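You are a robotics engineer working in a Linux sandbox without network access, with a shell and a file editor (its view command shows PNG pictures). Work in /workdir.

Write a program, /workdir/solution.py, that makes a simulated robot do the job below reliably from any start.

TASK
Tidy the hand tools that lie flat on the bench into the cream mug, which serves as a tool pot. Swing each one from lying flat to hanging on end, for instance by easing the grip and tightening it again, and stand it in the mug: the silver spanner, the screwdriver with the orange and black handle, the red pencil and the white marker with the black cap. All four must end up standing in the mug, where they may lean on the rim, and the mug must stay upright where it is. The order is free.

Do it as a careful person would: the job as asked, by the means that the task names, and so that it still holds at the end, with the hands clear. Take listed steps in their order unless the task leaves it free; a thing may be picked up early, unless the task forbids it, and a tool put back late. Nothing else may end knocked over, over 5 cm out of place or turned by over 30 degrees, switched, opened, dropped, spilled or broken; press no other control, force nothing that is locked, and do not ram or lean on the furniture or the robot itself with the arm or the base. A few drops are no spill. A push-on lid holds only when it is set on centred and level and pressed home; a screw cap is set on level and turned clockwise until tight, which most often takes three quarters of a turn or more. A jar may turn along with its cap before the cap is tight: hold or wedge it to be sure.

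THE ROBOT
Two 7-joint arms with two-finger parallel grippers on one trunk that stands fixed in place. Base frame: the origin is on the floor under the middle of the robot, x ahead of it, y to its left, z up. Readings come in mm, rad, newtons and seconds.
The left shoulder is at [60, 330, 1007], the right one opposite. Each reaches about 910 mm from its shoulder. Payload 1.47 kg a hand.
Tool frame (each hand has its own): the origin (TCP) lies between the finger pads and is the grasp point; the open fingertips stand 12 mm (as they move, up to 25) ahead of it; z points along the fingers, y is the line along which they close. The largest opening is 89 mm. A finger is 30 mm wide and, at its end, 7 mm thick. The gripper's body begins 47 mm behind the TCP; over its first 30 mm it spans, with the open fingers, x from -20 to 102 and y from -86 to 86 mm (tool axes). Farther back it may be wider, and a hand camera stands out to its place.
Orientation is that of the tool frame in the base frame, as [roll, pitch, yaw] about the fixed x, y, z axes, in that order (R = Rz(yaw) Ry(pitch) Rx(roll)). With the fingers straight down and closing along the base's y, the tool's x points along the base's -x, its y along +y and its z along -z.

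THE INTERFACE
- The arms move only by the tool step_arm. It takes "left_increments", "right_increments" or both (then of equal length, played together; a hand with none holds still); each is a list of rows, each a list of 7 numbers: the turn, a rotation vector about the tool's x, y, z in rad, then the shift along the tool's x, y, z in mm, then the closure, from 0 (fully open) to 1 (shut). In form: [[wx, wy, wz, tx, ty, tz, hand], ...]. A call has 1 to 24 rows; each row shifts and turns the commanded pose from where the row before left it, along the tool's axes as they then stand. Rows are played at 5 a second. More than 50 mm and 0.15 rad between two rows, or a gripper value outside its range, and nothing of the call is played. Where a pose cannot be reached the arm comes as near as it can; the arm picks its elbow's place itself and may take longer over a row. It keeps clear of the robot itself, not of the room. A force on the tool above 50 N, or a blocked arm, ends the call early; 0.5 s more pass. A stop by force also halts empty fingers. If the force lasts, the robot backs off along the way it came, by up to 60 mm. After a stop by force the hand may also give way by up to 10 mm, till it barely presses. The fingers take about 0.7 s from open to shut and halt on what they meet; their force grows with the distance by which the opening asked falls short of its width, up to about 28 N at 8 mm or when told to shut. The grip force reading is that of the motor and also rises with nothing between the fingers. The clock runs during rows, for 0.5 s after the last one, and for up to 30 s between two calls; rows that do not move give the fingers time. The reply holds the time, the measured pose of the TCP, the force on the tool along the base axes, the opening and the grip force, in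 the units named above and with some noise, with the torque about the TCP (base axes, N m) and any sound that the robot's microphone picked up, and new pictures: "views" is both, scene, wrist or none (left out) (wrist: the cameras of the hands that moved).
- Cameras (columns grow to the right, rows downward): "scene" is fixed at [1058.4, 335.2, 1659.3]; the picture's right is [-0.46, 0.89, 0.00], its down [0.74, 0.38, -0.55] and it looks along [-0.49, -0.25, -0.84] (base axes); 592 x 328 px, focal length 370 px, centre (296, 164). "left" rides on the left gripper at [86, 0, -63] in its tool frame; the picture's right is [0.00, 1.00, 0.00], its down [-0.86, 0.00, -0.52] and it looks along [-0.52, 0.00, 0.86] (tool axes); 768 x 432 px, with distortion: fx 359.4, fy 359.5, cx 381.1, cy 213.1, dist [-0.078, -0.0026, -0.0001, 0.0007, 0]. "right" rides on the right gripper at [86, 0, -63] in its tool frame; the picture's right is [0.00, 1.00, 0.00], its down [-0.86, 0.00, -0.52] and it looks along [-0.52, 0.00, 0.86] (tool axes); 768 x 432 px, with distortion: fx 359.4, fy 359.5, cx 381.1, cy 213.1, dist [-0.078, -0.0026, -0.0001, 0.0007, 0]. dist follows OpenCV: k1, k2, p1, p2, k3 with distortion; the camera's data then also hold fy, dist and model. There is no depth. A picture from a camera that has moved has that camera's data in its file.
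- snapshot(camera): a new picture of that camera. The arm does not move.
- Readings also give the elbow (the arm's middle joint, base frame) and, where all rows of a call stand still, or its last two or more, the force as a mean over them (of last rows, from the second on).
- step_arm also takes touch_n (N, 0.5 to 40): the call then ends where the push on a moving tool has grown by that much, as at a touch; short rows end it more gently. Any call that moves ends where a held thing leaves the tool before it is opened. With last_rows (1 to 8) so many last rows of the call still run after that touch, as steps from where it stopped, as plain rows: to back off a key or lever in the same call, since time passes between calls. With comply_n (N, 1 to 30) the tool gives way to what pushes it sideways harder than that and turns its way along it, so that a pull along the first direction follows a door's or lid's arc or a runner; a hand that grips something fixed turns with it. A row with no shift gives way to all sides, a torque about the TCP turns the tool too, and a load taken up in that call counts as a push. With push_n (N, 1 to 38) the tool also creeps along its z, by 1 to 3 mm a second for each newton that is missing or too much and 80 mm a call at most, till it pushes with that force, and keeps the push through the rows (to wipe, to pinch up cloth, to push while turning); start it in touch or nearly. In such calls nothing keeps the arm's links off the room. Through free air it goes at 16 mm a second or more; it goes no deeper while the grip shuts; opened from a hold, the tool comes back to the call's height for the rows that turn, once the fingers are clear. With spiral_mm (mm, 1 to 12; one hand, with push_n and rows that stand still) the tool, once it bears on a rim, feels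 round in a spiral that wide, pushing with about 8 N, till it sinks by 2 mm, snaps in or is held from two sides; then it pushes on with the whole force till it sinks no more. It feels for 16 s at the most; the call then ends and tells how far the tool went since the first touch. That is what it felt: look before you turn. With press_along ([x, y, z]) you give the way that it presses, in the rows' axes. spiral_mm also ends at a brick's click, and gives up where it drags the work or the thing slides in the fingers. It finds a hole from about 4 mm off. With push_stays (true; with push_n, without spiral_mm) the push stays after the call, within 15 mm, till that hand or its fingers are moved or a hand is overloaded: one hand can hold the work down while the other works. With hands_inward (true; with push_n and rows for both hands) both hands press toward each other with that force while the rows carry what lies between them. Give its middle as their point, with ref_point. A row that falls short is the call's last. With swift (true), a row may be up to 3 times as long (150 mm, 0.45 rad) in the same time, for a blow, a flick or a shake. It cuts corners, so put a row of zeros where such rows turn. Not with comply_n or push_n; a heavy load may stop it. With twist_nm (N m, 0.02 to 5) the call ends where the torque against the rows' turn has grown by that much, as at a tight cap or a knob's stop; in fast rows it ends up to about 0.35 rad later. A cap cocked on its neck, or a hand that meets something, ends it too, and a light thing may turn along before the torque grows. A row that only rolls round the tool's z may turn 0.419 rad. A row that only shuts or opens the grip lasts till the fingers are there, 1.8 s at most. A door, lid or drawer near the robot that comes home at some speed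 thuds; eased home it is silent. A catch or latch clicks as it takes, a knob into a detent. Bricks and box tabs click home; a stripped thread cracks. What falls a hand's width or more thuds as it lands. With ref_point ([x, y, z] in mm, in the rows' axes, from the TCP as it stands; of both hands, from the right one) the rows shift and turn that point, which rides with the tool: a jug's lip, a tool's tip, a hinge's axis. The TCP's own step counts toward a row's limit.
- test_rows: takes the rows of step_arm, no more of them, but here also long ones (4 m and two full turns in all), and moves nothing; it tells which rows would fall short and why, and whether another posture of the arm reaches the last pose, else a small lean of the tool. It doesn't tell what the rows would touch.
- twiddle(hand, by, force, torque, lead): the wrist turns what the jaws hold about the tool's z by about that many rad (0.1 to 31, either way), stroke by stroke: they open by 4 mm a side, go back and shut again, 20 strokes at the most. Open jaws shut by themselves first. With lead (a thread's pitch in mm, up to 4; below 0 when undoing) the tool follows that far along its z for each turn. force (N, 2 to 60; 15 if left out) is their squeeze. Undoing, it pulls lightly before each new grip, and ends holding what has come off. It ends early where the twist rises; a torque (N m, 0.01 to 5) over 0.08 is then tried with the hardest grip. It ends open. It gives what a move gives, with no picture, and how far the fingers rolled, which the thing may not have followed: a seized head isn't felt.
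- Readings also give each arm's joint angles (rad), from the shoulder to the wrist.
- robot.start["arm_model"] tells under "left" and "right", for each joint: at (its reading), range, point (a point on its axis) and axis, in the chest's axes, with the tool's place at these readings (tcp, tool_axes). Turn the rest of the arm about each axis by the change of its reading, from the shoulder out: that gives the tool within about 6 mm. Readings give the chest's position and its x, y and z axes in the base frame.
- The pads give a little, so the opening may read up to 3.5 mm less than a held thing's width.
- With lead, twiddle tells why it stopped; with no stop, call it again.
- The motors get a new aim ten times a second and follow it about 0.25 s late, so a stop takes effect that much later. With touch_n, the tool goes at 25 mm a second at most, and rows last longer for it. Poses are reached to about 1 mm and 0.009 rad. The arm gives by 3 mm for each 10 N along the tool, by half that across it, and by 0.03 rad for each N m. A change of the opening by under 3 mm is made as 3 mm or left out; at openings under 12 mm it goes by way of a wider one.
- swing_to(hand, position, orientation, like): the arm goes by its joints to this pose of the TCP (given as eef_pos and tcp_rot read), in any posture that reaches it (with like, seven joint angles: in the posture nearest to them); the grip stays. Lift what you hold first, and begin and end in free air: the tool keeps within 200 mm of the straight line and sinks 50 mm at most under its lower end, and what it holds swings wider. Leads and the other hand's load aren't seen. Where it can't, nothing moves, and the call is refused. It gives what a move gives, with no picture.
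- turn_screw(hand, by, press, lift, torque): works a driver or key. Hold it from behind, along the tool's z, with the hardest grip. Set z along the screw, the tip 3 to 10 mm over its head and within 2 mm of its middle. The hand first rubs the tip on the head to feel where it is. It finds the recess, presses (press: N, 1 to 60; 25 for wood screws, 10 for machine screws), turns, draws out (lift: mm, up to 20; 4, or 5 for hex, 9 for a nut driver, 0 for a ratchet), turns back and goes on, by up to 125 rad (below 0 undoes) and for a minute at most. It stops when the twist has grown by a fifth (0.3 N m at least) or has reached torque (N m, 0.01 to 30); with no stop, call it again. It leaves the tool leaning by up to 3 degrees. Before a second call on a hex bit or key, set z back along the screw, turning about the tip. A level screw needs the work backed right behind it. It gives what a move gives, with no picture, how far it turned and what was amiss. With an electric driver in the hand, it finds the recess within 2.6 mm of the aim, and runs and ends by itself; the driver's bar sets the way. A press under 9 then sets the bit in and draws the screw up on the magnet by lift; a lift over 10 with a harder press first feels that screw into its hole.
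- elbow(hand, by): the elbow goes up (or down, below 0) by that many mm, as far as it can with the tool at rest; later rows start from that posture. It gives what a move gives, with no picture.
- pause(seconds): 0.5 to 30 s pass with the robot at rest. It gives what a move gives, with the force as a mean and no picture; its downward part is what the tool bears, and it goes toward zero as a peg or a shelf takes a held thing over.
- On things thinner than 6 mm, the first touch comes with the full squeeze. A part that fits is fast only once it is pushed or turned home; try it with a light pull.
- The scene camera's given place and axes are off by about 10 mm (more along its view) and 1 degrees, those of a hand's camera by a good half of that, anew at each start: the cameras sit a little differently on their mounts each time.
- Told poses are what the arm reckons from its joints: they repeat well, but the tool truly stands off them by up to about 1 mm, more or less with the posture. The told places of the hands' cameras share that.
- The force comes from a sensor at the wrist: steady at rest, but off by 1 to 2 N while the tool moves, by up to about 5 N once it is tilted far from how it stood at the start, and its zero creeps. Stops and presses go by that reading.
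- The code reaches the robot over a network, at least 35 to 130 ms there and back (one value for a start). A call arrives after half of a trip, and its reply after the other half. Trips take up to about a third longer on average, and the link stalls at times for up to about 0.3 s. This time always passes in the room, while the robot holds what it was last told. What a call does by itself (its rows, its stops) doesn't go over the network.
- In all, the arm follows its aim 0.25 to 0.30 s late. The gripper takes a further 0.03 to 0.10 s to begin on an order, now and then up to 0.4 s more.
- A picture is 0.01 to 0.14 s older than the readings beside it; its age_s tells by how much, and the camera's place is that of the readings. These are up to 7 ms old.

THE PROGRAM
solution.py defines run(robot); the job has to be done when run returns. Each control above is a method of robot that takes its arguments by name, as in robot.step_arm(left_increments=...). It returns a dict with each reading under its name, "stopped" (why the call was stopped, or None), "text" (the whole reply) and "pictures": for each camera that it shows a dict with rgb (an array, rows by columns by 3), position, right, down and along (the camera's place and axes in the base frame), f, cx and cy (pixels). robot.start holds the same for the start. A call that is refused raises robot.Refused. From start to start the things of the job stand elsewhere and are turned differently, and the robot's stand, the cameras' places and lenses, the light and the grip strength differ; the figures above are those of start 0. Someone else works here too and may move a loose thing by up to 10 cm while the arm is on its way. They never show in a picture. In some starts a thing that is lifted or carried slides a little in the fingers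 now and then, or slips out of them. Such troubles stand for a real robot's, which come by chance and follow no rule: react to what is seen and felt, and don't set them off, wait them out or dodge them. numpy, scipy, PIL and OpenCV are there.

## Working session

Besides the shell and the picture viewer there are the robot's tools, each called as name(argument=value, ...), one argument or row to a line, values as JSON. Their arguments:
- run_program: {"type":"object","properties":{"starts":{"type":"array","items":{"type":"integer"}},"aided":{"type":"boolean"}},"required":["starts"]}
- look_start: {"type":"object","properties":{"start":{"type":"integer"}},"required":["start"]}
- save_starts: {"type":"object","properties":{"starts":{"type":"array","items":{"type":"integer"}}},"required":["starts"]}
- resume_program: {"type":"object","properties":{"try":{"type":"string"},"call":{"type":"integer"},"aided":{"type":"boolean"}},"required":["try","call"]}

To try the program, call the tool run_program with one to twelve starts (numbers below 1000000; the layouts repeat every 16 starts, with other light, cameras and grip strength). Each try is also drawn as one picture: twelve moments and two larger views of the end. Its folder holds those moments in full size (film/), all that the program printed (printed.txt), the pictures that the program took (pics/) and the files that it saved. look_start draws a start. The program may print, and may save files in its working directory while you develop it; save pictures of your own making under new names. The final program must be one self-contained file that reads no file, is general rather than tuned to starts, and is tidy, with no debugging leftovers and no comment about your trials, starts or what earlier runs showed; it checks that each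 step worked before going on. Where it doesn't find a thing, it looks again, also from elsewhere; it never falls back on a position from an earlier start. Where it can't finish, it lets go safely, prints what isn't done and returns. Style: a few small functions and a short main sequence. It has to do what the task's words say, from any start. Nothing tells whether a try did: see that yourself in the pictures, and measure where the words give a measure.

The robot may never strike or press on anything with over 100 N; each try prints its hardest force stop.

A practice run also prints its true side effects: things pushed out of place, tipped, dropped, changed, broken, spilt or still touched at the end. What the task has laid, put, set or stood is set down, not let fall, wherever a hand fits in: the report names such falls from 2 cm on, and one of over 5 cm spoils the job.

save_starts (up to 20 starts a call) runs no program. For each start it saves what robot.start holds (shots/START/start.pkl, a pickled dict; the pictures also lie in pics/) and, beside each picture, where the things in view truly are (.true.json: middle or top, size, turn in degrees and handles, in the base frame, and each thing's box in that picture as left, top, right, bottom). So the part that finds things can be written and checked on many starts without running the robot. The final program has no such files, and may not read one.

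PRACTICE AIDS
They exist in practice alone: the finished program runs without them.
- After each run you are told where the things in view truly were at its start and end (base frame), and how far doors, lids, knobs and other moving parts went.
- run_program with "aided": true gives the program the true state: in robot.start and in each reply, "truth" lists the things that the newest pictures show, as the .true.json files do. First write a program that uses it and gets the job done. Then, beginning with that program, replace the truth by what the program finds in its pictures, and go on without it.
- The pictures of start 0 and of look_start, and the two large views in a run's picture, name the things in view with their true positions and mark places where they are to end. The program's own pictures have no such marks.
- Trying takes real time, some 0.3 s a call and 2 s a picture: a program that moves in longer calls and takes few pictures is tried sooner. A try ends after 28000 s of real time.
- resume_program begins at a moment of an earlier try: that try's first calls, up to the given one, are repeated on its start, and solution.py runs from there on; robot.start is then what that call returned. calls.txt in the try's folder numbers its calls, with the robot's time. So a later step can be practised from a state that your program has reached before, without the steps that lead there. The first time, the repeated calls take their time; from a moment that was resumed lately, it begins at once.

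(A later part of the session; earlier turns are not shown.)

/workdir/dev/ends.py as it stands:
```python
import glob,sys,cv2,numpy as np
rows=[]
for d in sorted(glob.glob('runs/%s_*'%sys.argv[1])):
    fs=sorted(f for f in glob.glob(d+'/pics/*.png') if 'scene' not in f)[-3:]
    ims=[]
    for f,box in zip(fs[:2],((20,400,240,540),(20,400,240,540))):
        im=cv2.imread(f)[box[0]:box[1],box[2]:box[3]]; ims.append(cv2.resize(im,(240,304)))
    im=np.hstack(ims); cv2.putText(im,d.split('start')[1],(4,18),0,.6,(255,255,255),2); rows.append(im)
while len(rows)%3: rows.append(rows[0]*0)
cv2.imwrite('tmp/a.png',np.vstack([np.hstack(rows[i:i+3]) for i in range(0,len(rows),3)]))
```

```bash
cd /workdir; python3 dev/ends.py 038; cmp solution.py dev/core.py && cmp solution.py runs/038_start9131/solution.py && echo identical; cat runs/03[78]_*/printed.txt | sed 's/^[a-z]*: //' | sort | uniq -c; echo tries with slips: $(grep -l 'has slipped' runs/03[78]_*/printed.txt | wc -l); echo tries with any setback: $(grep -l ': ' runs/03[78]_*/printed.txt | wc -l); grep -n '#' solution.py | cut -c1-130
```

```text
identical
     24 All four tools stand in the mug.
      1 a finger came down on something
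      1 it does not go down in the mug
      3 it has slid too far in the fingers
     19 it has slipped
      6 the fingers do not hold it
tries with slips: 7
tries with any setback: 12
18:BENCH = 750.                 # nominal height of the bench top; every descent is guarded by touch
19:TRAVEL = BENCH + 260         # from here up a hand clears all that stands in the mug
21:FINGERTIP = 25               # how far the nearly shut fingers stand ahead of the TCP
23:VANTAGES = (0, 0), (-90, -70), (40, 90)      # how far each further survey is shifted, ahead and outward
24:PARKED = [-.06, -.86, -.03, 2.52, .19, 1.02, -.45]      # joint angles, the same for both arms
27:# Boxes in (brightness, red over green, green over blue): logarithms, relative to the wood of the bench.
44:# ---------------------------------------------------------------- geometry
97:# ---------------------------------------------------------------- pictures
128:        self.colour[280:, :265] = self.colour[280:, 497:] = np.nan      # the hand's own fingers
216:# ---------------------------------------------------------------- the things
268:    reach: float             # from the tool's foot to the fingers
269:    flipped: bool = False    # the outline's far end is the foot
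270:    pivot: float = 0.        # turn of the tool against the hand's x, about the closing line
271:    depth: float = 0.        # from the TCP to the tool's axis
273:    makeshift: bool = False  # good only for moving the tool clear of things
293:    slot: tuple              # where its foot had best stand, from the mug's middle
294:    lean: tuple              # how far it is then leant over at the height of the rim
295:    sure: float = .25        # the match from which it counts as seen in the mug
296:    upright: Outline = None  # its looks on end, where bare steel mirrors the bench
297:    butt: Outline = None     # a flat-ended handle, on which it may stay standing after a fall
410:        return looks - .0015 * np.maximum(grip.reach - x[:, 0], 0)      # things seldom slide upward
445:    lying: dict = field(default_factory=dict)       # tool: (start, axis) on the bench, mostly flat
446:    standing: dict = field(default_factory=dict)    # tool: (start, axis), as last known in the mug
447:    flipped: dict = field(default_factory=dict)     # tool: which way up it was last swung
448:    done: set = field(default_factory=set)          # tools that have been seen standing in the mug
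449:    failed: list = field(default_factory=list)      # (tool, hand, grip) of the grasps that came to nothing
450:    bumps: list = field(default_factory=list)       # places where a finger came down on something
473:# ---------------------------------------------------------------- the arms
603:# ---------------------------------------------------------------- looking around
697:# ---------------------------------------------------------------- planning
819:# ---------------------------------------------------------------- the steps
996:        way_to_spot = plan_return(arm, world, replace(grip, reach=tool.outline.length), spot)      # it may slide
```

View /workdir/tmp/a.png

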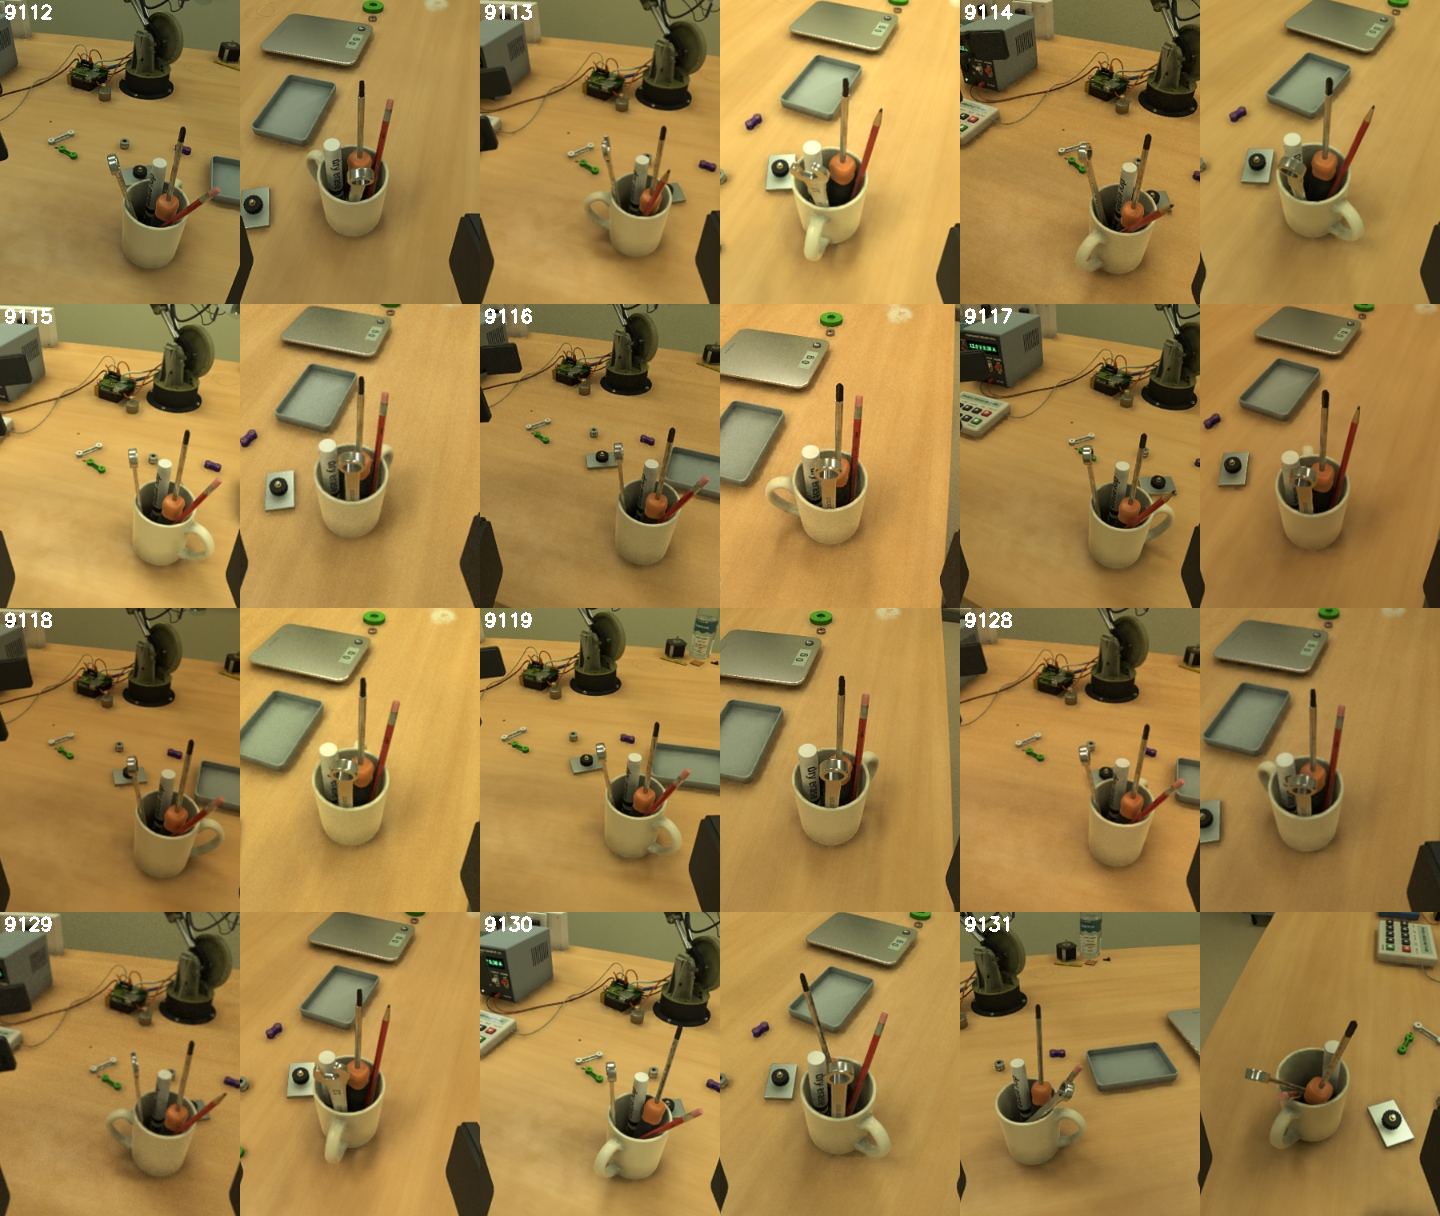

